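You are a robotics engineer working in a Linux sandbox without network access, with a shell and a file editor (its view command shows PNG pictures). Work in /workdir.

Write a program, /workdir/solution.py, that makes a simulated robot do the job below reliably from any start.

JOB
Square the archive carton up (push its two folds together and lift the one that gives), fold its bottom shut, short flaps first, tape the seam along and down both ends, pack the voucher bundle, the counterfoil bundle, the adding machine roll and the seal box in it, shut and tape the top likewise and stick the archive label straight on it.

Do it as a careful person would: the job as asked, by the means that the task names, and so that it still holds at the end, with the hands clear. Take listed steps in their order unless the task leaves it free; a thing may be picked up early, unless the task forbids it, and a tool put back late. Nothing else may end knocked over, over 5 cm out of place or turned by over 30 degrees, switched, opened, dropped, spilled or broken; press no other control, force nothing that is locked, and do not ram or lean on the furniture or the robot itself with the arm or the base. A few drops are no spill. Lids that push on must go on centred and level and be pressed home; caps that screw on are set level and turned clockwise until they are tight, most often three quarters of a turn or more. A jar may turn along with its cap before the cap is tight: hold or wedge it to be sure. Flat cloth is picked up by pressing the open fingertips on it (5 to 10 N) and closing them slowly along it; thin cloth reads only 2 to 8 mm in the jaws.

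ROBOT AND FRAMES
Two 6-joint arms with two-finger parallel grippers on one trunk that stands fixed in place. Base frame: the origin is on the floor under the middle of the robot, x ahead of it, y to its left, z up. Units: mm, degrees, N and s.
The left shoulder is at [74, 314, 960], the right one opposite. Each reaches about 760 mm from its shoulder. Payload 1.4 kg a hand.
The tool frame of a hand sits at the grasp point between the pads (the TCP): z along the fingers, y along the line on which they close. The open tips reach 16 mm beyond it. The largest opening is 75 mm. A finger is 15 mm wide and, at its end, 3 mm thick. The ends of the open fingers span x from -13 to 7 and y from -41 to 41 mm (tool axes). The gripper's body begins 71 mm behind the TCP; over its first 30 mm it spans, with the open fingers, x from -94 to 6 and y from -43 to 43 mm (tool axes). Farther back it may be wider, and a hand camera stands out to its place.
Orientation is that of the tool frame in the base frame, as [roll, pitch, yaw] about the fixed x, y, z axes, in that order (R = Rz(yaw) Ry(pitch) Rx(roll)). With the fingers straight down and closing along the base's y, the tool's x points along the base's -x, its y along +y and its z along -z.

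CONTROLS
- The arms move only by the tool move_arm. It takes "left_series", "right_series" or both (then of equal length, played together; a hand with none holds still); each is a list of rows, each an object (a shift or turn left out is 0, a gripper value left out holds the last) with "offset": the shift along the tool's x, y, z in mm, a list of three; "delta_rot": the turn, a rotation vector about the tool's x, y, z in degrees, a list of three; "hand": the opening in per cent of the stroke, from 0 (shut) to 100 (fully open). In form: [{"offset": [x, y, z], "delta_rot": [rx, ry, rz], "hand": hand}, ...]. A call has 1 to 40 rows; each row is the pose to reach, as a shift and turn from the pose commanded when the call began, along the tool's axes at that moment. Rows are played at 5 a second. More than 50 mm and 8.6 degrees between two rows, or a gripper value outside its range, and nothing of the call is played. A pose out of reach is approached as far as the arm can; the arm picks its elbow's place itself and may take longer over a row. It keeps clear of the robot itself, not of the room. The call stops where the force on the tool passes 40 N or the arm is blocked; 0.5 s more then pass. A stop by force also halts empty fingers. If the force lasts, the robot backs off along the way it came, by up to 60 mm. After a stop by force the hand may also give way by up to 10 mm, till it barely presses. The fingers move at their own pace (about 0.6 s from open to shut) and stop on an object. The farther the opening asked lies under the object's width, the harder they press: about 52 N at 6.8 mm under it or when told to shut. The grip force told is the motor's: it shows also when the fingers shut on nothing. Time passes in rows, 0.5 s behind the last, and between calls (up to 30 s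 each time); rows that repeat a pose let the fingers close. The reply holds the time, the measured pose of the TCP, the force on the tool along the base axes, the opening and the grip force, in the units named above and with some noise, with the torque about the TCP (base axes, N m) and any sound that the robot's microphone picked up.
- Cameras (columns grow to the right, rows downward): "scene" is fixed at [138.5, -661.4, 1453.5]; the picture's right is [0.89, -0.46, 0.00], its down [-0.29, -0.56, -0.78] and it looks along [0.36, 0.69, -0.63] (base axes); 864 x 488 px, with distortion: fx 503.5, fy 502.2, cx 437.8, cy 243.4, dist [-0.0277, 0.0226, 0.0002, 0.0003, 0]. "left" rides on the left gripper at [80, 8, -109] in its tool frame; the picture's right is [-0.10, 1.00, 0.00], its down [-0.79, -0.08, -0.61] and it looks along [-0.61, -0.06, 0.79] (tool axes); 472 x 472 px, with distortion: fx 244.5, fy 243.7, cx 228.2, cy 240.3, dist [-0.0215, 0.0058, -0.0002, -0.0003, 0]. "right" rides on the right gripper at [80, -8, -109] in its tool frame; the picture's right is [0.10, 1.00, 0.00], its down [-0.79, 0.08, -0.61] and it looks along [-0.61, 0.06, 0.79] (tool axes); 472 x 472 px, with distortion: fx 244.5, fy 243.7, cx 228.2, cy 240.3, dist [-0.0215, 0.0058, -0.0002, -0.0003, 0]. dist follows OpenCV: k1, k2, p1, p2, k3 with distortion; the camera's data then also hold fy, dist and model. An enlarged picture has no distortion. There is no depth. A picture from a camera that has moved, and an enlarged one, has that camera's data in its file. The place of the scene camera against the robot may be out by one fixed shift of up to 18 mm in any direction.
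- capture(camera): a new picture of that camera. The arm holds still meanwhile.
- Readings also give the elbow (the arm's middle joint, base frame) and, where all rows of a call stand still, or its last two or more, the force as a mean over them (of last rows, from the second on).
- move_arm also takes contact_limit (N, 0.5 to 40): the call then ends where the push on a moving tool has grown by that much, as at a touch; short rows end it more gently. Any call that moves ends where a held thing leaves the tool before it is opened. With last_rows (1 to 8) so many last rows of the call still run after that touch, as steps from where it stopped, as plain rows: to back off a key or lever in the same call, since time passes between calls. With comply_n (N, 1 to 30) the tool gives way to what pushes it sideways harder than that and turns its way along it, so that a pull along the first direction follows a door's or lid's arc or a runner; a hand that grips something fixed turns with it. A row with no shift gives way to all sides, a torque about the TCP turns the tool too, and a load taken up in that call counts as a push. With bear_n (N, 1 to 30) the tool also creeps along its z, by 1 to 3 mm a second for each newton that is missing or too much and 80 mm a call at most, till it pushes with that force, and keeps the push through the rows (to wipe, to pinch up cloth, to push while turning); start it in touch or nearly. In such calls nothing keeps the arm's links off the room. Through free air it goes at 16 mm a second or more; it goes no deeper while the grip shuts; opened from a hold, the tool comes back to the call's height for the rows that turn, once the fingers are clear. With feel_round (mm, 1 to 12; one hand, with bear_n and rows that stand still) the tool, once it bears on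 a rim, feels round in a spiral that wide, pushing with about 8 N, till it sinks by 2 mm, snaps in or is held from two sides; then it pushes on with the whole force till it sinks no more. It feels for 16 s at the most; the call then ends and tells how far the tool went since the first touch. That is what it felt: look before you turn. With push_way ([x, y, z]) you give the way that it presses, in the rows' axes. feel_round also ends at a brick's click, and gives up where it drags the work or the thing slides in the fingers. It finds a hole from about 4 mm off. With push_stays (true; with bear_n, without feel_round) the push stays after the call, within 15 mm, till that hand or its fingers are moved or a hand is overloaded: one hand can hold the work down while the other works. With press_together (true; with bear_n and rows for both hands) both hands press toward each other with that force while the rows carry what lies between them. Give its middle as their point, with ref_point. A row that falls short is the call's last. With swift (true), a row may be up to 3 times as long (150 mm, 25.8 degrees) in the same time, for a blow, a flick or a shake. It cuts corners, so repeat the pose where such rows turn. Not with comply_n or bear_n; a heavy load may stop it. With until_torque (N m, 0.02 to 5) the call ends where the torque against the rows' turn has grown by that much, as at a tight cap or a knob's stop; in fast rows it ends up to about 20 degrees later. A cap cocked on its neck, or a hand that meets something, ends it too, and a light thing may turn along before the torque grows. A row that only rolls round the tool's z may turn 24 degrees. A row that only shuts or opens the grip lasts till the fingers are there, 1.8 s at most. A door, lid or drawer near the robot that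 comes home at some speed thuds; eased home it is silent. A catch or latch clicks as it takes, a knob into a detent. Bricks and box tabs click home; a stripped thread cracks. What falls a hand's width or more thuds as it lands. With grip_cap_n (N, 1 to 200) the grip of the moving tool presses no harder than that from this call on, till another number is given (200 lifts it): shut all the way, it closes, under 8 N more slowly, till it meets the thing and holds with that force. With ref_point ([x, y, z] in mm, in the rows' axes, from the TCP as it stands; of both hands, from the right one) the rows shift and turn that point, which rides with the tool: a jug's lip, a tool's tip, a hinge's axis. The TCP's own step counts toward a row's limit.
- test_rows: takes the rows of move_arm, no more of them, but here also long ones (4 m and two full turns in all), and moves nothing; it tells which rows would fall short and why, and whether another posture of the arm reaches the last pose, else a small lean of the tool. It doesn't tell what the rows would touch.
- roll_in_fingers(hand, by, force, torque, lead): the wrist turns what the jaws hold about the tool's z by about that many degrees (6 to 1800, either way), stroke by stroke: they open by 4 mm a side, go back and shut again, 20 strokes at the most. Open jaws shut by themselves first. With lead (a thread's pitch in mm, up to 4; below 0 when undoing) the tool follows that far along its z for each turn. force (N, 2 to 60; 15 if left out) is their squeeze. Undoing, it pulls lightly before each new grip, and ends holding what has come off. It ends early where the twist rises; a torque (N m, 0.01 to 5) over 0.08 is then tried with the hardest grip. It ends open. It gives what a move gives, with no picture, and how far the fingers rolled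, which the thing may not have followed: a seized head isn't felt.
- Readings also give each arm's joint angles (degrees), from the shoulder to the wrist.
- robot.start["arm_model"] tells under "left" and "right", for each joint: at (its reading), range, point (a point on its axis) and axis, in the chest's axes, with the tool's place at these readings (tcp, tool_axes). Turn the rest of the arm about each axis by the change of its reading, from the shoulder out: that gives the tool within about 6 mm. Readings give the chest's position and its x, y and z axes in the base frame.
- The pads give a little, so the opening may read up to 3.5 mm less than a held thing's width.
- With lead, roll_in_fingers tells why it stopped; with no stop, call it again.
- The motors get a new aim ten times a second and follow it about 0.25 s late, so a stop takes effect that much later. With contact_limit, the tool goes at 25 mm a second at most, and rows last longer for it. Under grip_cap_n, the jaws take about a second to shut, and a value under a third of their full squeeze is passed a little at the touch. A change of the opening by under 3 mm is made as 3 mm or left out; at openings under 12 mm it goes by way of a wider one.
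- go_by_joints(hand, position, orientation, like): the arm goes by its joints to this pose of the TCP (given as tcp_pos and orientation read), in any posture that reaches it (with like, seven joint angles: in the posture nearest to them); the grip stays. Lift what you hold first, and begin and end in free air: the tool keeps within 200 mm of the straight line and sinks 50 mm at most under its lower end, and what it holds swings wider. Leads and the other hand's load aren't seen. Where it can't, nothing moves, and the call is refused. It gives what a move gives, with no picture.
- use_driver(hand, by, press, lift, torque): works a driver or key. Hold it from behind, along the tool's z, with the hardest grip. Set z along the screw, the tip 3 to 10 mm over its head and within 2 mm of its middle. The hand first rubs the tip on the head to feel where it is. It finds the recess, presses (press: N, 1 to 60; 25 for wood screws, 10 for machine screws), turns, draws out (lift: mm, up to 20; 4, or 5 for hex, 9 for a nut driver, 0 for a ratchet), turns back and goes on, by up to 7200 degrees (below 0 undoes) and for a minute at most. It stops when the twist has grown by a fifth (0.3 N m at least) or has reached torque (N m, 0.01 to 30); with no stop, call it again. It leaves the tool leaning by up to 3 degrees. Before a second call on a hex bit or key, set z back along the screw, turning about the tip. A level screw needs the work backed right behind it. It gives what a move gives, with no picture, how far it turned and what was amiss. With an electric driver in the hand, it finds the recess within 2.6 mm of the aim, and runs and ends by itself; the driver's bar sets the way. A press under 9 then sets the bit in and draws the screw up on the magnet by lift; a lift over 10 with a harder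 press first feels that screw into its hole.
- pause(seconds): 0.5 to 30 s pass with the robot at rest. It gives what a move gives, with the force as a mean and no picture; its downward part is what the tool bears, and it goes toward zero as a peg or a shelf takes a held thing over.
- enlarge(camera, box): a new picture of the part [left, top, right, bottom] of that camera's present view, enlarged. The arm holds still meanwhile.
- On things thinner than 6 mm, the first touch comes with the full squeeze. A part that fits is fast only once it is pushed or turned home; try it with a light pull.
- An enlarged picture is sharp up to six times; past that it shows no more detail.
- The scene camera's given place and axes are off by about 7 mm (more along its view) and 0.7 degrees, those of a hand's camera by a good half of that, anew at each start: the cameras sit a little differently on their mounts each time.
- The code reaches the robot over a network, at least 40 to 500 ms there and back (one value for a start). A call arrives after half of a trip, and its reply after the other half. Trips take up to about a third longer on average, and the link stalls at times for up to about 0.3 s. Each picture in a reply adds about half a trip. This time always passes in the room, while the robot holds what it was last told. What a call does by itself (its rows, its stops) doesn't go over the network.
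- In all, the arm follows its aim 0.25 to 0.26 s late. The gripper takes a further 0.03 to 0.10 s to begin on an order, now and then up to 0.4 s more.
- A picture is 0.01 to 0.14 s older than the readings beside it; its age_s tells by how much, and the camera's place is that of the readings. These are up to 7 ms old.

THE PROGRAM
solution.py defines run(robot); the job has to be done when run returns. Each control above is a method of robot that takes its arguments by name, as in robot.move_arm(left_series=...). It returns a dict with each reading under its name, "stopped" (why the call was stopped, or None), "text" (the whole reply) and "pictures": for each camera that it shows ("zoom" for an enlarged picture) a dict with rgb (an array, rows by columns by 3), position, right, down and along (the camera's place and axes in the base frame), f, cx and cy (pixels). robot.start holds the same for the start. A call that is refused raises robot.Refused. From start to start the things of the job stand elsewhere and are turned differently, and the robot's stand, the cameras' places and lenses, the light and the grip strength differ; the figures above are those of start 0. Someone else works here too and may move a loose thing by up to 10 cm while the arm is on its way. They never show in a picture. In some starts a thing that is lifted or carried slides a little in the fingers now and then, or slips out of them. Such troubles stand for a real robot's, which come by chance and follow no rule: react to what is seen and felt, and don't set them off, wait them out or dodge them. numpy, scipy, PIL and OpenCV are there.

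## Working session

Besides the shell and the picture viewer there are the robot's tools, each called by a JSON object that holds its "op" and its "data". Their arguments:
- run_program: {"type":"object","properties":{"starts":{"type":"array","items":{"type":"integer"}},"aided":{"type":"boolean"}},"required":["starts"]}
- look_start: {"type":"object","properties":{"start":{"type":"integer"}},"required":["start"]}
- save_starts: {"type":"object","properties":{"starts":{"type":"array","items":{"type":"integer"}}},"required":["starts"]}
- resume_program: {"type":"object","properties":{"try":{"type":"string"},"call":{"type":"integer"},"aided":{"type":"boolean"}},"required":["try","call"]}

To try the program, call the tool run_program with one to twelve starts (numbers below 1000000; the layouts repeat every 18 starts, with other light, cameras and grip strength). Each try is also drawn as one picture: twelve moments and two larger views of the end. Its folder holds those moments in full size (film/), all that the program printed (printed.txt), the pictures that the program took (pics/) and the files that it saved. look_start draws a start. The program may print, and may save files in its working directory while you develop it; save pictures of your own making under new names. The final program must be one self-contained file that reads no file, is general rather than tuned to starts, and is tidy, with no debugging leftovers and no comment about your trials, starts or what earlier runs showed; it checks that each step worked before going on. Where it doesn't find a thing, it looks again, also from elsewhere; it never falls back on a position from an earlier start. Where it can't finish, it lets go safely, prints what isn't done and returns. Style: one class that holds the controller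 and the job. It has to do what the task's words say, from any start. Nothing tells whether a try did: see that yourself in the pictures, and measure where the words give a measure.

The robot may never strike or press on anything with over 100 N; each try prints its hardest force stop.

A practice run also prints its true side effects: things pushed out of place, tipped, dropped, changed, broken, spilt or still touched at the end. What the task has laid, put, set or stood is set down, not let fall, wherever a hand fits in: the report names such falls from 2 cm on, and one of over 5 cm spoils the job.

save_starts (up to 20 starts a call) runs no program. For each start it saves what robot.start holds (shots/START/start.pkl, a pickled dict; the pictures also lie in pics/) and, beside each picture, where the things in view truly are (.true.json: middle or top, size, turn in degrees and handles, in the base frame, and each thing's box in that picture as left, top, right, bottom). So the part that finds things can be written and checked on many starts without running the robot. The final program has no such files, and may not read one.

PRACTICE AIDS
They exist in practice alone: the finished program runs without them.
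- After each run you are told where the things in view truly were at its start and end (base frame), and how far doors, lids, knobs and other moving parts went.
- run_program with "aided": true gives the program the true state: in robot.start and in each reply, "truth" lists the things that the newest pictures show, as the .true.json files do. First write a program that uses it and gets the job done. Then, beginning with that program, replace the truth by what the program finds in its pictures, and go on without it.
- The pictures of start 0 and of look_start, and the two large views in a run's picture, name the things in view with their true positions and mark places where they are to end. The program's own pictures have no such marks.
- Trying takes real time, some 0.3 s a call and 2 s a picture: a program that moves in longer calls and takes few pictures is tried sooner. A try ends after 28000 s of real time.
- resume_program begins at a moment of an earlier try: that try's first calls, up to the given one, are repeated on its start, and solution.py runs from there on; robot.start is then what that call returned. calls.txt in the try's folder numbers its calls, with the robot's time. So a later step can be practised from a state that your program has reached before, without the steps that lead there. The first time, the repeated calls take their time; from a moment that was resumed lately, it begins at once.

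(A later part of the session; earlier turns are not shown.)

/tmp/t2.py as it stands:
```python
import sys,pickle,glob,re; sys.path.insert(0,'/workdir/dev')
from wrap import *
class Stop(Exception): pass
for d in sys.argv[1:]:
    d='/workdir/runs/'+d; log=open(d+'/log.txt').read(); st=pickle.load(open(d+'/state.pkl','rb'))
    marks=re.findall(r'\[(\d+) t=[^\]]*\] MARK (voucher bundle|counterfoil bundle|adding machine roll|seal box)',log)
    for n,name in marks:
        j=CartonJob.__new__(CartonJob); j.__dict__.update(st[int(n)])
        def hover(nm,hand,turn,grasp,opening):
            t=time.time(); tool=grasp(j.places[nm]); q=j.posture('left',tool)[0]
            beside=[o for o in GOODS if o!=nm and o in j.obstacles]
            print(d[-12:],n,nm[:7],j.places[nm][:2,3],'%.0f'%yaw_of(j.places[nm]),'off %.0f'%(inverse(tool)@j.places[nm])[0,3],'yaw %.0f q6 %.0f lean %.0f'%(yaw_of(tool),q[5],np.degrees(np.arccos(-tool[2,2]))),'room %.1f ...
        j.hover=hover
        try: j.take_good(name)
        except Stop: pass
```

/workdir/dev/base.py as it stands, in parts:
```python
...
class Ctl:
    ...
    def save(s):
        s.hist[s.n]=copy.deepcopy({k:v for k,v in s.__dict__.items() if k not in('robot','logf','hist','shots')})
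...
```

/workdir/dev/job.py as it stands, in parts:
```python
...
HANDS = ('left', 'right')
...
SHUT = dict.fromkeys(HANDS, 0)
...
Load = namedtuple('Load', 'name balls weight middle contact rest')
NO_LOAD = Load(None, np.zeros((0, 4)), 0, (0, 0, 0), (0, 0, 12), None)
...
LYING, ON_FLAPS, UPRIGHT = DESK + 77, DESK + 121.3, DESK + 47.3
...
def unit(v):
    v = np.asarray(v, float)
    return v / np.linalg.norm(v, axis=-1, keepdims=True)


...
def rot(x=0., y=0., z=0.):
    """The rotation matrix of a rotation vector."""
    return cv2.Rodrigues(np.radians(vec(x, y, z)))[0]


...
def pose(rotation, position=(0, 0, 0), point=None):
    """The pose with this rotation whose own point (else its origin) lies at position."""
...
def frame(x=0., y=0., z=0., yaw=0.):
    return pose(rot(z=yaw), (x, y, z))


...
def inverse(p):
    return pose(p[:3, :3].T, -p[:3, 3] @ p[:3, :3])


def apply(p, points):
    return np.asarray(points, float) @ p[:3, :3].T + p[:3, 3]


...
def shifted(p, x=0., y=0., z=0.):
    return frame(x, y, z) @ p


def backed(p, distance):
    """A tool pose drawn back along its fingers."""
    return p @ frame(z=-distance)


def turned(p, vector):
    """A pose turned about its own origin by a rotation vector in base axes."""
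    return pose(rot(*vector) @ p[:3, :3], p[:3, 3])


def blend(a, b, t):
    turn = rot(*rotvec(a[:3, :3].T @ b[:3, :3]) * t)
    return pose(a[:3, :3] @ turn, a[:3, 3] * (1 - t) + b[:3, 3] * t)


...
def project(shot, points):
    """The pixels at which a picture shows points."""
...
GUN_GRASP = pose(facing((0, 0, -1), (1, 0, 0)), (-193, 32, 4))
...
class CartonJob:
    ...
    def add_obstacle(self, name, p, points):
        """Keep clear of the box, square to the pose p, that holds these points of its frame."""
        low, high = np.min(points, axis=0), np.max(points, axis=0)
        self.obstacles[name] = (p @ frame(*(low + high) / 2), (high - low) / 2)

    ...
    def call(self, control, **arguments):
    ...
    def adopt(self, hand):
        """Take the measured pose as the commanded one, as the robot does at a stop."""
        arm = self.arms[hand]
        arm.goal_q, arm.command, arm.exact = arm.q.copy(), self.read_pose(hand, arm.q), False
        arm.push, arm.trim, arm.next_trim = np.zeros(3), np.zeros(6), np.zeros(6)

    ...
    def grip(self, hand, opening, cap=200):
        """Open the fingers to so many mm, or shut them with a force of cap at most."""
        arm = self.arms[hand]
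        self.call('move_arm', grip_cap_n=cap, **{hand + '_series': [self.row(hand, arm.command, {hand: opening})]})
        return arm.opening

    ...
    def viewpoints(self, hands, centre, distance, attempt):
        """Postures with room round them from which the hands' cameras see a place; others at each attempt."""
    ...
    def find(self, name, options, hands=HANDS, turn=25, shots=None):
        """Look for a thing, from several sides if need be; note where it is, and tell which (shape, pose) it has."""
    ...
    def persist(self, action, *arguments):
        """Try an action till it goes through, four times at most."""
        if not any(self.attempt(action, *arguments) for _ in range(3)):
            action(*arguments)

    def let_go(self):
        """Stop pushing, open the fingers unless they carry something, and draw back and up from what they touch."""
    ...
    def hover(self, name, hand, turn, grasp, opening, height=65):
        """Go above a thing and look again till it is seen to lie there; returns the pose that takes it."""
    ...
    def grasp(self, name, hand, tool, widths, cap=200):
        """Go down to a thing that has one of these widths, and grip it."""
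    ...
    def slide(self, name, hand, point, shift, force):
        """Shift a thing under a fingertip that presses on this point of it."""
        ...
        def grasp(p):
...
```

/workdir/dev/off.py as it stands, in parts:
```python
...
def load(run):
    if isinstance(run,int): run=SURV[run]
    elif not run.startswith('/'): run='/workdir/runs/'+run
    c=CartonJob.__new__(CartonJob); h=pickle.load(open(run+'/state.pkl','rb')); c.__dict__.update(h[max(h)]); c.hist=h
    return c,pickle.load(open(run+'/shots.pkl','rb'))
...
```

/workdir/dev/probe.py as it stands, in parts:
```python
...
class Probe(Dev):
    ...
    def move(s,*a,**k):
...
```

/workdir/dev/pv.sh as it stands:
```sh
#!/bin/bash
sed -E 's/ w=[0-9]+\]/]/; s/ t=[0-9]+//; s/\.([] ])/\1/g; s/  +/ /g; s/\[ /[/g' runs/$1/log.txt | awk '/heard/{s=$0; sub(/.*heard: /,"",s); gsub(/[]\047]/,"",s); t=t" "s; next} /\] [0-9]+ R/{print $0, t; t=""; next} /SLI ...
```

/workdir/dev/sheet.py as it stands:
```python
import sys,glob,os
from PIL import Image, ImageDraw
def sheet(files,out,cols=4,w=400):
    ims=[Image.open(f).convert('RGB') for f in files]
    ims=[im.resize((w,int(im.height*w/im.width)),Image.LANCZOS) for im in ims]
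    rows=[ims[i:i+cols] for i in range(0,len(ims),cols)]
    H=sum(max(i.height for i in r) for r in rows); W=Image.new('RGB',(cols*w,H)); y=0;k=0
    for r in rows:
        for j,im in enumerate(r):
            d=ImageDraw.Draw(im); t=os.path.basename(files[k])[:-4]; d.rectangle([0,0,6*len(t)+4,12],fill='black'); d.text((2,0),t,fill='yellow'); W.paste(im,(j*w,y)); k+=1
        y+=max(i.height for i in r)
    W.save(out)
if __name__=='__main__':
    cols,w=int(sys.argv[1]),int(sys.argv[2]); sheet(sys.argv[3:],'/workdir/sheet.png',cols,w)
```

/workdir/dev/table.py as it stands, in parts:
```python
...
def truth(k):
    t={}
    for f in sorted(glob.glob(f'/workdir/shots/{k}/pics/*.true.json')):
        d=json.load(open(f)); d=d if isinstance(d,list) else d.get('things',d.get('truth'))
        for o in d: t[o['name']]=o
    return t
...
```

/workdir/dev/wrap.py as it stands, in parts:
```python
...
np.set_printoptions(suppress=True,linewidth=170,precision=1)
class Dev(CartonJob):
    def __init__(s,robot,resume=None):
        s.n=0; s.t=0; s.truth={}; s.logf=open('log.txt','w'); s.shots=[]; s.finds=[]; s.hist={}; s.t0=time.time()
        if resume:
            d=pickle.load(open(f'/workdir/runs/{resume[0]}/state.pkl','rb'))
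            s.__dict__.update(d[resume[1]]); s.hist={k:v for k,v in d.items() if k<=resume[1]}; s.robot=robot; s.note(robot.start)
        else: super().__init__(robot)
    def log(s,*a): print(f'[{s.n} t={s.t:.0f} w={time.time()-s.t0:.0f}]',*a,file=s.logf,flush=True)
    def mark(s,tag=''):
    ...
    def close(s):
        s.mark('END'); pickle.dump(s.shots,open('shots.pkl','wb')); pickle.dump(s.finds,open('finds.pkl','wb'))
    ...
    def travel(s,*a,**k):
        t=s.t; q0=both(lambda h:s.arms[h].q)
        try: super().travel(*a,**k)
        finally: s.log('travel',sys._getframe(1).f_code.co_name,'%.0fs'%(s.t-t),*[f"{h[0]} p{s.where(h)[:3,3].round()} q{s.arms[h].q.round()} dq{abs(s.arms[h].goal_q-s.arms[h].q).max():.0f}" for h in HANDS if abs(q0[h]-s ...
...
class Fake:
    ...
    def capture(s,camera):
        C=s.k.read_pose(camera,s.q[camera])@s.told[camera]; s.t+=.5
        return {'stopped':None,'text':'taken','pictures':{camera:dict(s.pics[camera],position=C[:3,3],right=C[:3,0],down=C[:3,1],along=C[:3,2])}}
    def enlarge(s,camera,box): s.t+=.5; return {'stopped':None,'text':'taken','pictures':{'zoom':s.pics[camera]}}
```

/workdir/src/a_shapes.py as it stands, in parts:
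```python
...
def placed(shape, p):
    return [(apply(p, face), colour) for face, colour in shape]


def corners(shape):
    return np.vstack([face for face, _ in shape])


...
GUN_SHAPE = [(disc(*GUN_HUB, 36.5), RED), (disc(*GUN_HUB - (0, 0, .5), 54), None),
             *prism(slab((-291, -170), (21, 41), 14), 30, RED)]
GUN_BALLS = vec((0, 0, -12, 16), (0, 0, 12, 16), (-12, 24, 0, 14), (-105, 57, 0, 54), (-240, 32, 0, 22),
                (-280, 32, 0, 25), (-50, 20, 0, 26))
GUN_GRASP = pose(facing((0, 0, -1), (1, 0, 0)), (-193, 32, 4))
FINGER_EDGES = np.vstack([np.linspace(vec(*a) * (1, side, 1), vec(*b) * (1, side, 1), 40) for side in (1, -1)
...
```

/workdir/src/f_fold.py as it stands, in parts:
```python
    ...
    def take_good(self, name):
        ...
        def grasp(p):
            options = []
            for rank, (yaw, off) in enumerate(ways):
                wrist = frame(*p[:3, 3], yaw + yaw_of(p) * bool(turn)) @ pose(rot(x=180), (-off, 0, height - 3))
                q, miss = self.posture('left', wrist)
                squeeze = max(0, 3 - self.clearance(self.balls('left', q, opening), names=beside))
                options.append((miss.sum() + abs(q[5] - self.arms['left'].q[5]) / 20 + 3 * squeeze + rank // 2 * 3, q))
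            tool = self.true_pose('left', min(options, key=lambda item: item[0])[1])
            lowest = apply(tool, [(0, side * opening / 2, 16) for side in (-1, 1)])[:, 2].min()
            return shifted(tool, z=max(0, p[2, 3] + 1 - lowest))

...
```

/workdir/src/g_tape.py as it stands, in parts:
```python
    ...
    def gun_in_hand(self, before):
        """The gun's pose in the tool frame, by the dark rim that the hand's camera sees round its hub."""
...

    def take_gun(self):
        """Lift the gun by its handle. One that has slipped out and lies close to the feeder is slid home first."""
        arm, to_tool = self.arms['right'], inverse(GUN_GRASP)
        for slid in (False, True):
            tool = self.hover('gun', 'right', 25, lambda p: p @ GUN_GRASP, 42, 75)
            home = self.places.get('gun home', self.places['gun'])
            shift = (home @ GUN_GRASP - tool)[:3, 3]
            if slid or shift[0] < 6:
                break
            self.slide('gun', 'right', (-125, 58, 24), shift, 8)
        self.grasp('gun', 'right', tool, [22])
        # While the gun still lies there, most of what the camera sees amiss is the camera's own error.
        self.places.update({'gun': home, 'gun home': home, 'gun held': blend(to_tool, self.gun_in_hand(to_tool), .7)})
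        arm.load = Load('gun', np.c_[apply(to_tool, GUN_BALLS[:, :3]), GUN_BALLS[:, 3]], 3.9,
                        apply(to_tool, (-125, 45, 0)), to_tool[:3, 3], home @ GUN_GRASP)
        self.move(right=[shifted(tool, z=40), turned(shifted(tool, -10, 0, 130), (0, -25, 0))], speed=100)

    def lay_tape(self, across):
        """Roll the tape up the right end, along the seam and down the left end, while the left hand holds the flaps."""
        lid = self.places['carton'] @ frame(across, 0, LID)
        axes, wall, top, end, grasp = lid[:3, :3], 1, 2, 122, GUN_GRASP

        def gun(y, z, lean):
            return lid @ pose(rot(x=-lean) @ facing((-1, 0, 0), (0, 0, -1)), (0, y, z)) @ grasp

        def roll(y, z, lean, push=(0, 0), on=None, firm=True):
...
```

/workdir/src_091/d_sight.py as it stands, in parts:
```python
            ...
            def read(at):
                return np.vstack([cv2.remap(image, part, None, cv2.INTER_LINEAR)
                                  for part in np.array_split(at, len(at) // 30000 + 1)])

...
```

```bash
cd /workdir; sed -i "s/squeeze = max(0, 3 - self.clearance/squeeze = max(0, 8 - self.clearance/; s/ + 3 \* squeeze + / + 2 * squeeze + /" src/f_fold.py; bash dev/build.sh; python /tmp/t2.py 099_start189 099_start194 | grep vouch; sed -n 436,446p runs/098_start179/calls.txt; ls runs/098_start179/pics | tail -22 | tr '\n' ' '; cat runs/098_start179/printed.txt
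```

```text
099_start189 216 voucher [591.7 276.3] 75 off 14 yaw 75 q6 -99 lean 1 room 31.8 0.2s
099_start189 226 voucher [592.8 278.7] 76 off 14 yaw 75 q6 -98 lean 1 room 32.9 0.2s
099_start189 239 voucher [565.1 292.3] 75 off 14 yaw 75 q6 -100 lean 0 room 8.1 0.1s
099_start189 249 voucher [565.1 290.8] 74 off 14 yaw 74 q6 -100 lean 0 room 8.0 0.1s
099_start194 219 voucher [393.2 186. ] -89 off 14 yaw 91 q6 -60 lean 0 room 16.1 0.1s
099_start194 232 voucher [423.2 179.9] -90 off 5 yaw 90 q6 -63 lean 0 room 3.1 0.1s
099_start194 242 voucher [423.2 179.9] -90 off 5 yaw 90 q6 -63 lean 0 room 3.1 0.0s
436 807.1 s move_arm
437 808.2 s move_arm
438 809.5 s move_arm
439 810.6 s move_arm
440 811.7 s move_arm
441 811.8 s capture
442 815.5 s move_arm
443 817.4 s move_arm
444 818.3 s go_by_joints
445 818.5 s capture
446 822.4 s move_arm
508_right.json 508_right.png 509_zoom.json 509_zoom.png 511_right.json 511_right.png 512_zoom.json 512_zoom.png 514_right.json 514_right.png 516_right.json 516_right.png 517_zoom.json 517_zoom.png 519_right.json 519_right.png 520_zoom.json 520_zoom.png 522_right.json 522_right.png 523_zoom.json 523_zoom.png Trouble: stopped in row 7 (right hand): the held thing left the tool; the commanded pose is now the measured one
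Trouble: the gun is not to be seen
Trouble: the gun is not to be seen
Could not tape its top: the gun is not to be seen. Not done: tape its top, stick the label on
```

```bash
cd /workdir; ls runs/098_start179/pics | grep -E "^4(3|4|5).*png" | tr '\n' ' '; python dev/sheet.py 3 470 $(ls runs/098_start179/pics/4[45]*.png | head -6)
```

```text
430_left.png 431_right.png 432_zoom.png ls: cannot access 'runs/098_start179/pics/4[45]*.png': No such file or directory
Traceback (most recent call last):
AttributeError: '_idat' object has no attribute 'fileno'

During handling of the above exception, another exception occurred:

Traceback (most recent call last):
  File "/workdir/dev/sheet.py", line 14, in <module>
    cols,w=int(sys.argv[1]),int(sys.argv[2]); sheet(sys.argv[3:],'/workdir/sheet.png',cols,w)
                                              ~~~~~^^^^^^^^^^^^^^^^^^^^^^^^^^^^^^^^^^^^^^^^^^
  File "/workdir/dev/sheet.py", line 12, in sheet
    W.save(out)
    ~~~~~~^^^^^
ValueError: cannot write empty image
```

View /workdir/sheet.png

```bash
cd /workdir; ls runs/098_start179/pics | grep png | tail -32 | tr '\n' ' '; python dev/sheet.py 4 380 $(ls runs/098_start179/pics/*.png | tail -28 | head -8)
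```

```text
432_zoom.png 462_left.png 463_right.png 464_zoom.png 473_left.png 474_right.png 475_zoom.png 477_right.png 478_zoom.png 480_right.png 487_right.png 491_right.png 493_right.png 494_zoom.png 496_right.png 497_zoom.png 500_right.png 501_zoom.png 503_right.png 505_right.png 506_zoom.png 508_right.png 509_zoom.png 511_right.png 512_zoom.png 514_right.png 516_right.png 517_zoom.png 519_right.png 520_zoom.png 522_right.png 523_zoom.png 
```

View /workdir/sheet.png

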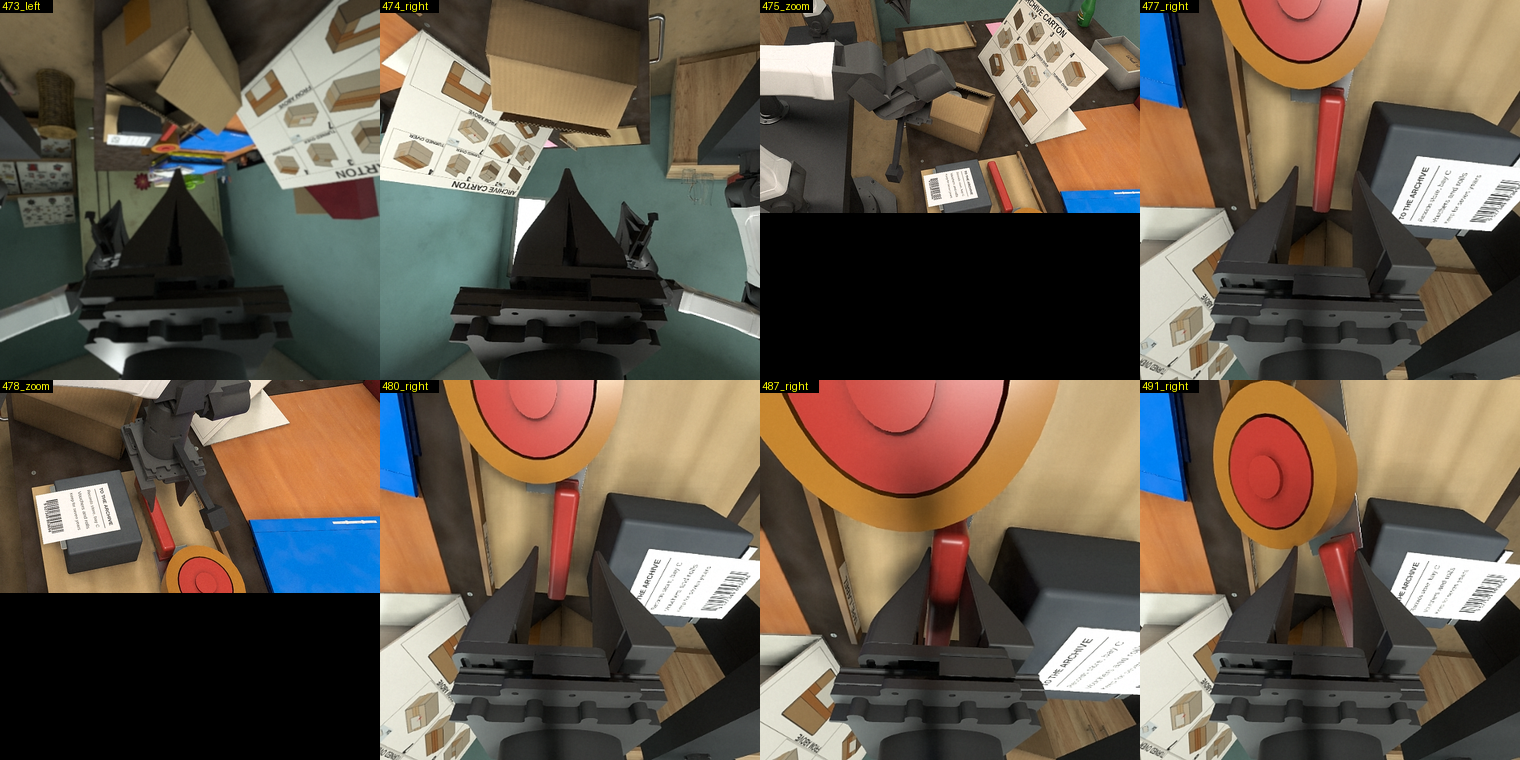

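```bash
cd /workdir; grep -n "MARK take_gun" runs/099_start179/log.txt; cat > solution.py <<'E'
import sys
sys.path.insert(0,'/workdir/dev')
from wrap import *
def run(robot):
    N=max(int(l[1:].split()[0]) for l in open('/workdir/runs/099_start179/log.txt') if 'MARK take_gun' in l)
    s=Dev(robot,('099_start179',N)); s.heard=''
    for h in HANDS: s.adopt(h)
    s.places['gun home']=s.places['gun']
    try:
        s.travel(opening={'right':42},right=backed(s.places['gun']@GUN_GRASP,120))
        s.capture('right'); s.enlarge(s.places['gun'][:3,3],300)
        s.log('AIM',s.truth['red tape gun'],s.places['gun'],s.places['feeder'])
        for a in range(2):
            s.travel(right=s.viewpoints(['right'],apply(s.places['gun'],(-140,40,20)),350,a)['right'],opening=SHUT); s.capture('right')
    finally: s.close()
E
```

```text
186:[132 t=258 w=685] MARK take_gun
480:[363 t=691 w=1194] MARK take_gun
```

{"op": "resume_program", "data": {"try": "098_start179", "call": 442, "aided": true}}

```text
start 179: the program crashed; ended at 816 s after 0 calls; force stops 0; side effects: none; picture: runs/102_start179/film.png
truly, at the start (base frame, mm): archive carton middle [447.0, 141.0, 752.0], turned -70.0 degrees; voucher bundle middle [389.0, 392.0, 776.0], turned -87.0 degrees; archive carton inside top [409.0, 128.0, 828.0], turned -70.0 degrees; counterfoil bundle middle [587.0, 401.0, 774.0], turned -87.0 degrees; adding machine roll middle [486.0, 441.0, 781.0], turned -87.0 degrees; seal box middle [490.0, 353.0, 777.0], turned -87.0 degrees; archive label middle [402.0, -287.0, 837.0], turned -89.0 degrees; archive carton back bottom flap middle [418.0, -28.0, 761.0], turned to 0.0 degrees (shut 90.0, open 0.0); archive carton front bottom flap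 middle [368.0, 113.0, 752.0], turned to 0.0 degrees (shut 90.0, open 0.0); archive carton left bottom flap middle [360.0, 147.0, 758.0], turned to 0.0 degrees (shut 90.0, open 0.0); archive carton right bottom flap middle [433.0, -60.0, 754.0], turned to -0.0 degrees (shut 90.0, open 0.0); archive carton back wall middle [497.0, 0.0, 761.0], turned to 178.0 degrees (shut 90.0, open 0.0); archive carton left wall middle [435.0, 174.0, 758.0], turned to 2.0 degrees (shut 90.0, open 0.0); archive carton right wall middle [509.0, -34.0, 754.0], turned to 2.0 degrees (shut 90.0, open 0.0); archive carton back top flap middle [576.0, 28.0, 761.0], turned to 0.0 degrees (shut 90.0, open 0.0); label feeder middle [428.0, -286.0, 799.0], turned -89.0 degrees
truly, at the end (base frame, mm): archive carton middle [501.0, 35.0, 797.0], turned -35.0 degrees; voucher bundle middle [464.0, 7.0, 771.0], turned 145.0 degrees; archive carton inside top [457.0, -28.0, 758.0], turned -35.0 degrees; counterfoil bundle middle [429.0, -43.0, 768.0], turned -34.0 degrees; adding machine roll middle [471.0, 5.0, 804.0], turned 149.0 degrees; seal box middle [431.0, -44.0, 795.0], turned -124.0 degrees; archive label middle [402.0, -287.0, 837.0], turned -89.0 degrees; red tape gun middle [546.0, -322.0, 828.0], turned -55.0 degrees; label feeder middle [428.0, -286.0, 799.0], turned -89.0 degrees; tape board middle [485.0, -355.0, 764.0], turned -89.0 degrees; goods board middle [491.0, 397.0, 764.0], turned -87.0 degrees; archive carton back top flap middle [436.0, -70.0, 867.0], turned to 51.1 degrees (shut 90.0, open 0.0); archive carton back wall middle [419.0, -95.0, 797.0], turned to 92.5 degrees (shut 90.0, open 0.0); archive carton back bottom flap middle [441.0, -64.0, 752.0], turned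 to 90.1 degrees (shut 90.0, open 0.0); archive carton left wall middle [368.0, 33.0, 797.0], turned to 87.5 degrees (shut 90.0, open 0.0); white-clipped folder cover middle [839.0, -458.0, 766.0], turned to -0.0 degrees (shut 0.0, open 182.0)
truly, parts that move: archive carton back bottom flap turns from 90 (shut) to 0 (open) degrees: 0 at the start, -8.5 to 90.4 on the way, 90.1 at the end; archive carton front bottom flap turns from 90 (shut) to 0 (open) degrees: 0 at the start, 0 to 90.4 on the way, 90.1 at the end; archive carton left bottom flap turns from 90 (shut) to 0 (open) degrees: 0 at the start, 0 to 163.1 on the way, 89.8 at the end; archive carton right bottom flap turns from 90 (shut) to 0 (open) degrees: -0 at the start, -0 to 160.9 on the way, 89.8 at the end; archive carton back wall turns from 90 (shut) to 0 (open) degrees: 178 at the start, 45 to 178 on the way, 92.5 at the end; archive carton left wall turns from 90 (shut) to 0 (open) degrees: 2 at the start, 2 to 135 on the way, 87.5 at the end; archive carton right wall turns from 90 (shut) to 0 (open) degrees: 2 at the start, 2 to 135 on the way, 87.5 at the end; archive carton back top flap turns from 90 (shut) to 0 (open) degrees: 0 at the start, 0 to 90.3 on the way, 51.1 at the end
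Traceback (most recent call last):
  File "solution.py", line 6, in run
    s=Dev(robot,('099_start179',N)); s.heard=''
  File "/workdir/dev/wrap.py", line 12, in __init__
    s.__dict__.update(d[resume[1]]); s.hist={k:v for k,v in d.items() if k<=resume[1]}; s.robot=robot; s.note(robot.start)
                                                                                                       ~~~~~~^^^^^^^^^^^^^
  File "/workdir/dev/wrap.py", line 21, in note
    super().note(r); s.t=r.get('time',s.t)
    ~~~~~~~~~~~~^^^
  File "/workdir/dev/job.py", line 459, in note
    self.heard += str(reply.get('heard', ''))
    ^^^^^^^^^^
AttributeError: 'Dev' object has no attribute 'heard'
```

```bash
cd /workdir; sed -i "s/^class Dev(CartonJob):/class Dev(CartonJob):\n    heard=''/" dev/wrap.py
```

```text
(no output)
```

{"op": "resume_program", "data": {"try": "098_start179", "call": 442, "aided": true}}

```text
start 179: the program ran to its end; ended at 824 s after 8 calls; force stops 0; side effects: none; picture: runs/103_start179/film.png
truly, at the start (base frame, mm): archive carton middle [447.0, 141.0, 752.0], turned -70.0 degrees; voucher bundle middle [389.0, 392.0, 776.0], turned -87.0 degrees; archive carton inside top [409.0, 128.0, 828.0], turned -70.0 degrees; counterfoil bundle middle [587.0, 401.0, 774.0], turned -87.0 degrees; adding machine roll middle [486.0, 441.0, 781.0], turned -87.0 degrees; seal box middle [490.0, 353.0, 777.0], turned -87.0 degrees; archive label middle [402.0, -287.0, 837.0], turned -89.0 degrees; archive carton back bottom flap middle [418.0, -28.0, 761.0], turned to 0.0 degrees (shut 90.0, open 0.0); archive carton front bottom flap middle [368.0, 113.0, 752.0], turned to 0.0 degrees (shut 90.0, open 0.0); archive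 carton left bottom flap middle [360.0, 147.0, 758.0], turned to 0.0 degrees (shut 90.0, open 0.0); archive carton right bottom flap middle [433.0, -60.0, 754.0], turned to -0.0 degrees (shut 90.0, open 0.0); archive carton back wall middle [497.0, 0.0, 761.0], turned to 178.0 degrees (shut 90.0, open 0.0); archive carton left wall middle [435.0, 174.0, 758.0], turned to 2.0 degrees (shut 90.0, open 0.0); archive carton right wall middle [509.0, -34.0, 754.0], turned to 2.0 degrees (shut 90.0, open 0.0); archive carton back top flap middle [576.0, 28.0, 761.0], turned to 0.0 degrees (shut 90.0, open 0.0); label feeder middle [428.0, -286.0, 799.0], turned -89.0 degrees
truly, at the end (base frame, mm): archive carton middle [501.0, 35.0, 797.0], turned -35.0 degrees; adding machine roll middle [471.0, 5.0, 804.0], turned 149.0 degrees; archive label middle [402.0, -287.0, 837.0], turned -89.0 degrees; goods board middle [491.0, 397.0, 764.0], turned -87.0 degrees; red tape gun middle [546.0, -334.0, 821.0], turned -65.0 degrees; label feeder middle [428.0, -286.0, 799.0], turned -89.0 degrees; tape board middle [485.0, -355.0, 764.0], turned -89.0 degrees; archive carton left wall middle [368.0, 33.0, 797.0], turned to 87.5 degrees (shut 90.0, open 0.0); archive carton left top flap middle [400.0, 13.0, 840.0], turned to 88.7 degrees (shut 90.0, open 0.0); archive carton front top flap middle [484.0, 11.0, 867.0], turned to 50.8 degrees (shut 90.0, open 0.0); archive carton back top flap middle [436.0, -70.0, 867.0], turned to 51.1 degrees (shut 90.0, open 0.0); archive carton back wall middle [419.0, -95.0, 797.0], turned to 92.5 degrees (shut 90.0, open 0.0); stationery drawer middle [464.0, 100.0, 637.0], slid to 0.0 (shut 0.0, open 270.0); archive carton right top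 flap middle [520.0, -73.0, 839.0], turned to 89.8 degrees (shut 90.0, open 0.0); archive carton right wall middle [552.0, -93.0, 797.0], turned to 87.5 degrees (shut 90.0, open 0.0)
truly, parts that move: archive carton back bottom flap turns from 90 (shut) to 0 (open) degrees: 0 at the start, 0 to 90.1 on the way, 90.1 at the end; archive carton front bottom flap turns from 90 (shut) to 0 (open) degrees: 0 at the start, 0 to 0 on the way, 0 at the end; archive carton left bottom flap turns from 90 (shut) to 0 (open) degrees: 0 at the start, 0 to 0 on the way, 0 at the end; archive carton right bottom flap turns from 90 (shut) to 0 (open) degrees: -0 at the start, -0 to -0 on the way, -0 at the end; archive carton back wall turns from 90 (shut) to 0 (open) degrees: 178 at the start, 92.5 to 178 on the way, 92.5 at the end; archive carton left wall turns from 90 (shut) to 0 (open) degrees: 2 at the start, 2 to 87.5 on the way, 87.5 at the end; archive carton right wall turns from 90 (shut) to 0 (open) degrees: 2 at the start, 2 to 87.5 on the way, 87.5 at the end; archive carton back top flap turns from 90 (shut) to 0 (open) degrees: 0 at the start, 0 to 51.1 on the way, 51.1 at the end
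```

```bash
cd /workdir; grep -A12 AIM runs/103_start179/log.txt | cut -c1-300; python dev/sheet.py 4 380 $(ls runs/103_start179/pics/*.png | tail -4)
```

```text
[367 t=819 w=4] AIM {'name': 'red tape gun', 'centre': [546.0, -334.0, 821.0], 'size': [307.0, 125.0, 58.0], 'yaw': -65.0, 'tilt': 26, 'foot_top_z': [727.0, 915.0], 'handles': [[494.0, -262.0, 856.0]], 'n': 367} [[   0.     1.     0.   490.8]
 [  -1.     0.     0.  -495.5]
 [   0.     0.     1.   791. ]
 [   0.     0.     0.     1. ]] [[   1.    -0.     0.   389.7]
 [   0.     1.     0.  -283.2]
 [   0.     0.     1.   750. ]
 [   0.     0.     0.     1. ]]
[368 t=822 w=6] travel run 3s r p[ 407. -474.  981.] q[-41.  21.  84.  68.  42. -79.] dq0
[370 t=824 w=7] travel run 2s r p[ 398. -463.  983.] q[-40.  15.  93.  60.  42. -70.] dq0
[371 t=824 w=8] MARK END
```

View /workdir/sheet.png

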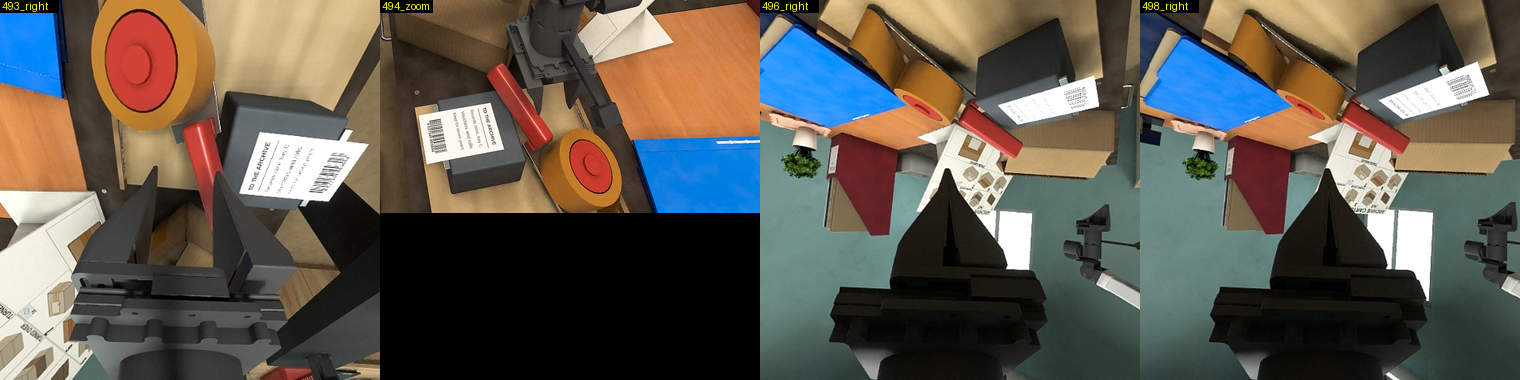

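```bash
cd /workdir; python - <<'E'
def sub(f,a,b):
    s=open(f).read(); assert s.count(a)==1,(f,a,s.count(a)); open(f,'w').write(s.replace(a,b))
g='src/g_tape.py'
s=open(g).read(); i=s.index('    def take_gun'); j=s.index('    def lay_tape')
s=s[:i]+'''    def take_gun(self):
        """Lift the gun by its handle. One that has slipped out may lean on the feeder, or lie too close to it."""
        arm, to_tool, tilt = self.arms['right'], inverse(GUN_GRASP), 0
        if 'gun home' in self.places:
            tilt = self.find('gun', [(placed(GUN_SHAPE, p), self.places['gun']) for p in GUN_TILTS], ['right'], 50)
        for slid in (False, True):
            tool = self.hover('gun', 'right', 25, lambda p: p @ GUN_TILTS[tilt] @ GUN_GRASP, 42, 75)
            home = self.places.get('gun home', self.places['gun'])
            shift = (home @ GUN_GRASP - tool)[:3, 3]
            if slid or tilt or shift[0] < 6:
                break
            self.slide('gun', 'right', (-125, 58, 24), shift, 8)
        self.grasp('gun', 'right', tool, [22])
        # While the gun lies flat, most of what the camera sees amiss is the camera's own error.
        held = to_tool if tilt else blend(to_tool, self.gun_in_hand(to_tool), .7)
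        self.places.update({'gun': home, 'gun home': home, 'gun held': held})
        self.shapes['gun'] = GUN_SHAPE
        arm.load = Load('gun', np.c_[apply(to_tool, GUN_BALLS[:, :3]), GUN_BALLS[:, 3]], 3.9,
                        apply(to_tool, (-125, 45, 0)), to_tool[:3, 3], home @ GUN_GRASP)
        self.move(right=[shifted(tool, z=40), turned(shifted(arm.load.rest, -10, 0, 130), (0, -25, 0))], speed=100)

'''+s[j:]
open(g,'w').write(s)
sub('src/a_shapes.py','GUN_GRASP = ','''GUN_TILTS = [pose(rot(*unit((-1, 1, 0)) * angle), (9, 9, -29), (9, 9, -29)) for angle in (0, 12, 18, 24, 30, 36)]
GUN_GRASP = ''')
E
bash dev/build.sh; cat > dev/drop.py <<'E'
from probe import *
class Drop(Probe):
    watch=False
    def gun(s,tag):
        s.enlarge(s.places['gun home' if 'gun home' in s.places else 'gun'][:3,3]+(40,140,0),300); g=s.truth['red tape gun']; s.log('AIM',tag,g['centre'],g['yaw'],g['tilt'],g['handles'],s.n-g['n'])
    def drop(s,t):
        """practice only: let the gun go part way up"""
        rest=s.arms['right'].load.rest; a=shifted(rest,z=40); b=turned(shifted(rest,-10,0,130),(0,-25,0))
        s.move(right=blend(a,b,t),speed=100); s.grip('right',27); s.call('pause',seconds=1); s.grip('right',40); s.arms['right'].load=NO_LOAD
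        s.adopt('right'); s.let_go(); s.gun('dropped %.1f'%t)
    def series(s,ts):
        try:
            s.gun('start')
            for t in ts:
                s.persist(s.take_gun); s.gun('held'); s.gun_in_hand(s.places['gun held']); s.persist(s.put_back,'right'); s.gun('back')
                if t is not None: s.persist(s.take_gun); s.drop(t)
        except Exception: s.log('FAIL',traceback.format_exc())
        finally: s.close()
E
cat > solution.py <<'E'
import sys
sys.path.insert(0,'/workdir/dev')
from drop import *
def run(robot):
    s=Drop(robot,('099_start179',363))
    for h in HANDS: s.adopt(h)
    s.places['gun home']=s.places['gun']; del s.obstacles['gun']
    s.places['carton']=frame(460,-30,UPRIGHT,55); s.add_obstacle('carton',s.places['carton'],corners(s.shapes['carton']))
    s.let_go()
    s.series([1,.8,.6,1,.4,None])
E
```

```text
(no output)
```

{"op": "resume_program", "data": {"try": "098_start179", "call": 442, "aided": true}}

```text
start 179: the program ran to its end; ended at 1272 s after 238 calls; force stops 0; side effects: tape gun is still touched; picture: runs/104_start179/film.png
truly, at the start (base frame, mm): archive carton middle [447.0, 141.0, 752.0], turned -70.0 degrees; voucher bundle middle [389.0, 392.0, 776.0], turned -87.0 degrees; archive carton inside top [409.0, 128.0, 828.0], turned -70.0 degrees; counterfoil bundle middle [587.0, 401.0, 774.0], turned -87.0 degrees; adding machine roll middle [486.0, 441.0, 781.0], turned -87.0 degrees; seal box middle [490.0, 353.0, 777.0], turned -87.0 degrees; archive label middle [402.0, -287.0, 837.0], turned -89.0 degrees; archive carton back bottom flap middle [418.0, -28.0, 761.0], turned to 0.0 degrees (shut 90.0, open 0.0); archive carton front bottom flap middle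 [368.0, 113.0, 752.0], turned to 0.0 degrees (shut 90.0, open 0.0); archive carton left bottom flap middle [360.0, 147.0, 758.0], turned to 0.0 degrees (shut 90.0, open 0.0); archive carton right bottom flap middle [433.0, -60.0, 754.0], turned to -0.0 degrees (shut 90.0, open 0.0); archive carton back wall middle [497.0, 0.0, 761.0], turned to 178.0 degrees (shut 90.0, open 0.0); archive carton left wall middle [435.0, 174.0, 758.0], turned to 2.0 degrees (shut 90.0, open 0.0); archive carton right wall middle [509.0, -34.0, 754.0], turned to 2.0 degrees (shut 90.0, open 0.0); archive carton back top flap middle [576.0, 28.0, 761.0], turned to 0.0 degrees (shut 90.0, open 0.0); label feeder middle [428.0, -286.0, 799.0], turned -89.0 degrees
truly, at the end (base frame, mm): archive carton middle [462.0, 57.0, 797.0], turned -46.0 degrees; adding machine roll middle [445.0, 18.0, 804.0], turned 141.0 degrees; archive label middle [386.0, -297.0, 837.0], turned -81.0 degrees; red tape gun middle [493.0, -498.0, 952.0], turned 155.0 degrees; goods board middle [491.0, 397.0, 764.0], turned -87.0 degrees; label feeder middle [411.0, -293.0, 799.0], turned -81.0 degrees; archive carton left wall middle [331.0, 82.0, 797.0], turned to 87.5 degrees (shut 90.0, open 0.0); tape board middle [485.0, -355.0, 764.0], turned -89.0 degrees; archive carton left top flap middle [359.0, 56.0, 840.0], turned to 88.7 degrees (shut 90.0, open 0.0); archive carton front top flap middle [441.0, 36.0, 867.0], turned to 50.7 degrees (shut 90.0, open 0.0); archive carton back top flap middle [377.0, -34.0, 867.0], turned to 51.0 degrees (shut 90.0, open 0.0); stationery drawer middle [464.0, 100.0, 637.0], slid to 0.0 (shut 0.0, open 270.0); archive carton back bottom flap middle [383.0, -28.0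, 752.0], turned to 90.1 degrees (shut 90.0, open 0.0)
truly, parts that move: archive carton back bottom flap turns from 90 (shut) to 0 (open) degrees: 0 at the start, 0 to 90.1 on the way, 90.1 at the end; archive carton front bottom flap turns from 90 (shut) to 0 (open) degrees: 0 at the start, 0 to 0 on the way, 0 at the end; archive carton left bottom flap turns from 90 (shut) to 0 (open) degrees: 0 at the start, 0 to 0 on the way, 0 at the end; archive carton right bottom flap turns from 90 (shut) to 0 (open) degrees: -0 at the start, -0 to -0 on the way, -0 at the end; archive carton back wall turns from 90 (shut) to 0 (open) degrees: 178 at the start, 92.5 to 178 on the way, 92.5 at the end; archive carton left wall turns from 90 (shut) to 0 (open) degrees: 2 at the start, 2 to 87.5 on the way, 87.5 at the end; archive carton right wall turns from 90 (shut) to 0 (open) degrees: 2 at the start, 2 to 87.5 on the way, 87.5 at the end; archive carton back top flap turns from 90 (shut) to 0 (open) degrees: 0 at the start, 0 to 51.1 on the way, 51 at the end
Trouble: the right hand cannot reach [ 467. -393.  845.]
Trouble: the right hand cannot reach [ 491. -357.  852.]
Trouble: the gun is not to be seen
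```

```bash
cd /workdir; grep -E "AIM|FOUND gun|score|TROUBLE|FAIL|Error|STOP|SLIDE|heard" runs/104_start179/log.txt | sed -E 's/ w=[0-9]+\]/]/; s/ t=[0-9]+//' | cut -c1-150
```

```text
[363] TROUBLE NoneType: None []
[364] AIM start [544.0, -333.0, 822.0] -63.0 28 [[490.0, -263.0, 858.0]] 0
[368] score 0.43 3 from guess [46.2 24.3]
[368] FOUND gun 3 [ 515.9 -323.4  791. ] -64.4 err [-30.1  10.6] 0.6 age 0
[371] score 0.48 0 from guess [4.8 0.6]
[371] FOUND gun 0 [ 518.9 -325.2  791. ] -63.8 err [-27.1   8.8] 1.2 age 0
[379] AIM held [536.0, -354.0, 915.0] -87.0 25 [[515.0, -261.0, 915.0]] 0
[380] SLIDE roller [  0.7  -2.5 -14.1] turn 4.0 score 0.00
[388] AIM back [547.0, -359.0, 791.0] -88.0 0 [[527.0, -266.0, 791.0]] 0
[391] score 0.52 0 from guess [4.6 0.5]
[391] FOUND gun 0 [ 536.5 -357.5  791. ] -88.1 err [-10.5   1.5] -0.1 age 0
[398] SLIDE roller [ 0.5 -1.3 -2. ] turn 1.0 score 0.00
[403] TROUBLE NoneType: None []
[404] AIM dropped 1.0 [544.0, -346.0, 791.0] -84.0 0 [[516.0, -255.0, 791.0]] 0
[408] score 0.48 0 from guess [12.7  4.3]
[408] FOUND gun 0 [ 532.4 -343.6  791. ] -83.8 err [-11.6   2.4] 0.2 age 0
[411] score 0.53 0 from guess [1.7 0.3]
[411] FOUND gun 0 [ 533.2 -344.   791. ] -83.5 err [-10.8   2. ] 0.5 age 0
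[421] score 0.54 0 from guess [3.8 0.2]
[421] FOUND gun 0 [ 540.  -352.1  791. ] -83.8 err [-11.    2.9] 0.2 age 0
[428] SLIDE roller [ 0.8 -1.8 -5.5] turn 2.0 score 0.00
[430] AIM held [531.0, -361.0, 915.0] -88.0 24 [[512.0, -268.0, 908.0]] 0
[431] SLIDE roller [ 0.2  0.1 -4.1] turn 1.0 score 0.00
[439] AIM back [548.0, -362.0, 791.0] -88.0 0 [[528.0, -269.0, 791.0]] 0
[442] score 0.52 0 from guess [3.1 0. ]
[442] FOUND gun 0 [ 537.4 -360.4  791. ] -88.1 err [-10.6   1.6] -0.1 age 0
[449] SLIDE roller [-1.9 -1.2 -3.4] turn 1.0 score 0.00
[454] TROUBLE NoneType: None []
[455] AIM dropped 0.8 [537.0, -346.0, 791.0] -100.0 0 [[535.0, -251.0, 791.0]] 0
[459] score 0.49 0 from guess [49.7 11.6]
[459] FOUND gun 0 [ 525.1 -343.2  791. ] -99.7 err [-11.9   2.8] 0.3 age 0
[462] score 0.50 0 from guess [1.9 0.2]
[462] FOUND gun 0 [ 525.9 -344.3  791. ] -99.5 err [-11.1   1.7] 0.5 age 0
[469] SLIDE roller [ 1.1 -0.3  1.3] turn -0.0 score 0.00
[471] AIM held [534.0, -359.0, 919.0] -88.0 24 [[514.0, -267.0, 912.0]] 0
[472] SLIDE roller [-1.2 -2.3 -4.4] turn 1.0 score 0.00
[480] AIM back [547.0, -362.0, 791.0] -88.0 0 [[526.0, -270.0, 791.0]] 0
[483] score 0.52 0 from guess [0.4 0.6]
[483] FOUND gun 0 [ 536.2 -359.9  791. ] -87.5 err [-10.8   2.1] 0.5 age 0
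[490] SLIDE roller [-0.5 -2.1 -6.2] turn 2.0 score 0.00
[495] TROUBLE NoneType: None []
[496] AIM dropped 0.6 [532.0, -378.0, 791.0] -85.0 0 [[506.0, -287.0, 791.0]] 0
[500] score 0.48 0 from guess [98.1 55.2]
[500] FOUND gun 0 [ 496.8 -397.4  791. ] -32.3 err [-35.2 -19.4] -37.3 age 0
[503] score 0.34 0 from guess [29.4 13.3]
[506] score 0.43 0 from guess [28.8 13.5]
[506] FOUND gun 0 [ 495.7 -406.5  791. ] -18.8 err [-36.3 -28.5] -23.8 age 0
[509] score 0.33 0 from guess [4.7 1.9]
[509] FOUND gun 0 [ 496.2 -407.3  791. ] -16.9 err [-35.8 -29.3] -21.9 age 0
[519] score 0.32 0 from guess [121.4  21.8]
[522] score 0.45 0 from guess [29.8 24.2]
[522] FOUND gun 0 [ 516.3 -374.   791. ] 7.3 err [-50.7 -47. ] 27.3 age 0
[525] score 0.34 0 from guess [5.8 3.6]
[525] FOUND gun 0 [ 517.7 -370.7  791. ] 3.7 err [-49.3 -43.7] 23.7 age 0
[526] TROUBLE RuntimeError: the right hand cannot reach [ 467. -393.  845.] [('take_gun', 80), ('take_gun', 1447), ('grasp', 1308)]
[529] score 0.54 0 from guess [22.6 11.5]
[529] FOUND gun 0 [ 518.4 -378.3  791. ] 15.2 err [-48.6 -51.3] 35.2 age 0
[532] score 0.32 0 from guess [20.1 10.6]
[535] score 0.49 0 from guess [22.5 10.9]
[535] FOUND gun 0 [ 521.9 -384.4  791. ] 26.0 err [-45.1 -57.4] -44.0 age 0
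[538] score 0.27 0 from guess [5.  2.2]
[541] score 0.47 0 from guess [22.4 10.6]
[541] FOUND gun 0 [ 526.9 -389.2  791. ] 36.7 err [-40.1 -62.2] -33.3 age 0
[544] score 0.27 0 from guess [16.4  8.2]
[547] score 0.46 0 from guess [1.7 0.7]
[547] FOUND gun 0 [ 527.1 -389.2  791. ] 37.3 err [-39.9 -62.2] -32.7 age 0
[557] score 0.26 0 from guess [39.8 19.4]
[560] score 0.45 0 from guess [79.9  6.2]
[560] FOUND gun 0 [ 522.5 -324.4  791. ] 31.2 err [-40.5 -59.4] -42.8 age 0
[563] score 0.30 0 from guess [12.2  6.2]
[566] score 0.40 0 from guess [0.4 0.3]
[566] FOUND gun 0 [ 522.5 -324.8  791. ] 31.5 err [-40.5 -59.8] -42.5 age 0
[573] SLIDE roller [ -0.4  17.  -22.2] turn 7.0 score 0.00
[573] TROUBLE RuntimeError: the right hand cannot reach [ 491. -357.  852.] [('take_gun', 80), ('take_gun', 1454), ('move', 12)]
[578] score 0.28 0 from guess [129.3  44. ]
[581] score 0.27 0 from guess [138.4  47.8]
[584] score 0.29 0 from guess [139.9  46.7]
[587] score 0.27 2 from guess [143.8  44.5]
[587] TROUBLE RuntimeError: the gun is not to be seen [('take_gun', 80), ('take_gun', 1439), ('find', 41)]
[592] score 0.26 0 from guess [122.2  47.4]
[595] score 0.28 0 from guess [139.9  47.4]
[598] score 0.27 0 from guess [137.8  49. ]
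[601] score 0.28 2 from guess [144.7  44.4]
[601] FAIL Traceback (most recent call last):
    raise RuntimeError(f'the {name} is not to be seen')
RuntimeError: the gun is not to be seen
```

```bash
cd /workdir; cat > dev/showfind.py <<'E'
"""showfind.py RUN N... : the pictures of the finds at these calls with the found shape drawn in"""
import sys,pickle; sys.path.insert(0,'/workdir/dev')
from wrap import *
d='/workdir/runs/'+sys.argv[1]; shots={s.n:s for s in pickle.load(open(d+'/shots.pkl','rb'))}; rows=[]
for n,ns,options,turn,(score,i,p) in pickle.load(open(d+'/finds.pkl','rb')):
    if str(n) not in sys.argv[2:]: continue
    for k in ns:
        s=shots[k]; im=(s.rgb*(.55+.45*s.free[...,None])).astype(np.uint8).copy()
        for f,_ in options[i][0]: cv2.polylines(im,[project(s,apply(p,f)).round().astype(np.int32)],True,(0,255,0),1)
        rows.append(cv2.resize(im,(im.shape[1]*330//im.shape[0],330)))
Image.fromarray(np.hstack(rows)).save('/workdir/sheet.png')
E
python dev/showfind.py 104_start179 500 506
```

```text
(no output)
```

View /workdir/sheet.png

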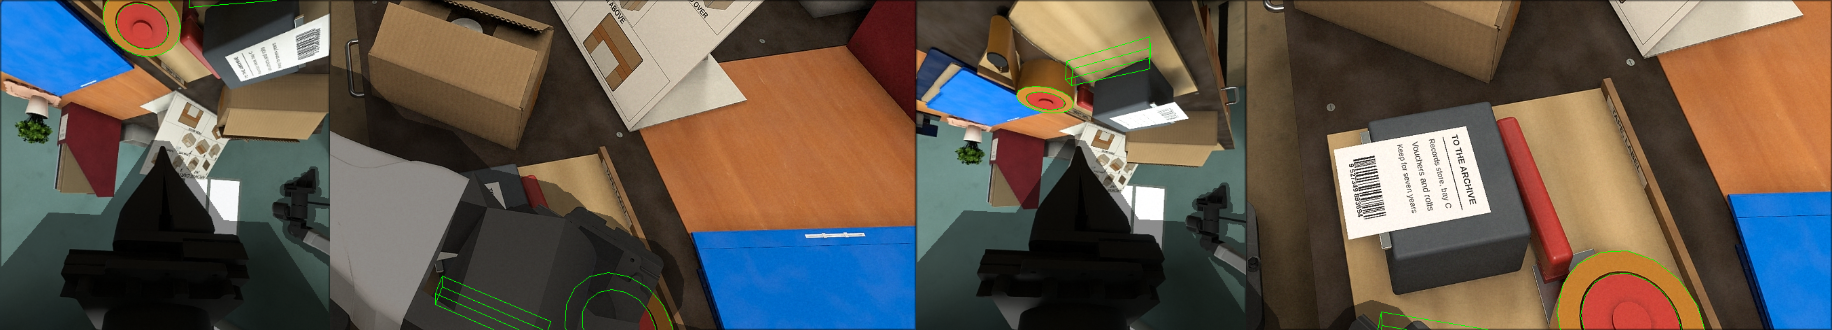

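```bash
cd /workdir; python - <<'E'
def sub(f,a,b):
    s=open(f).read(); assert s.count(a)==1,(f,a,s.count(a)); open(f,'w').write(s.replace(a,b))
g='src/g_tape.py'
sub(g,'''        arm, to_tool, tilt = self.arms['right'], inverse(GUN_GRASP), 0
        if 'gun home' in self.places:
            tilt = self.find('gun', [(placed(GUN_SHAPE, p), self.places['gun']) for p in GUN_TILTS], ['right'], 50)
''','''        arm, to_tool, home, tilt = self.arms['right'], inverse(GUN_GRASP), self.places.get('gun home'), 0
        if home is not None:
            self.travel(right=backed(home @ GUN_GRASP, 125), opening={'right': 42})
            tilt = self.find('gun', [(placed(GUN_SHAPE, p), home) for p in GUN_TILTS], ['right'], 35,
                             [self.capture('right')] + self.enlarge(home[:3, 3], 300))
''')
s=open('solution.py').read().replace('[1,.8,.6,1,.4,None]','[.6,1,.9,.4,1,.2,.7,1,None]'); open('solution.py','w').write(s)
E
bash dev/build.sh
```

```text
(no output)
```

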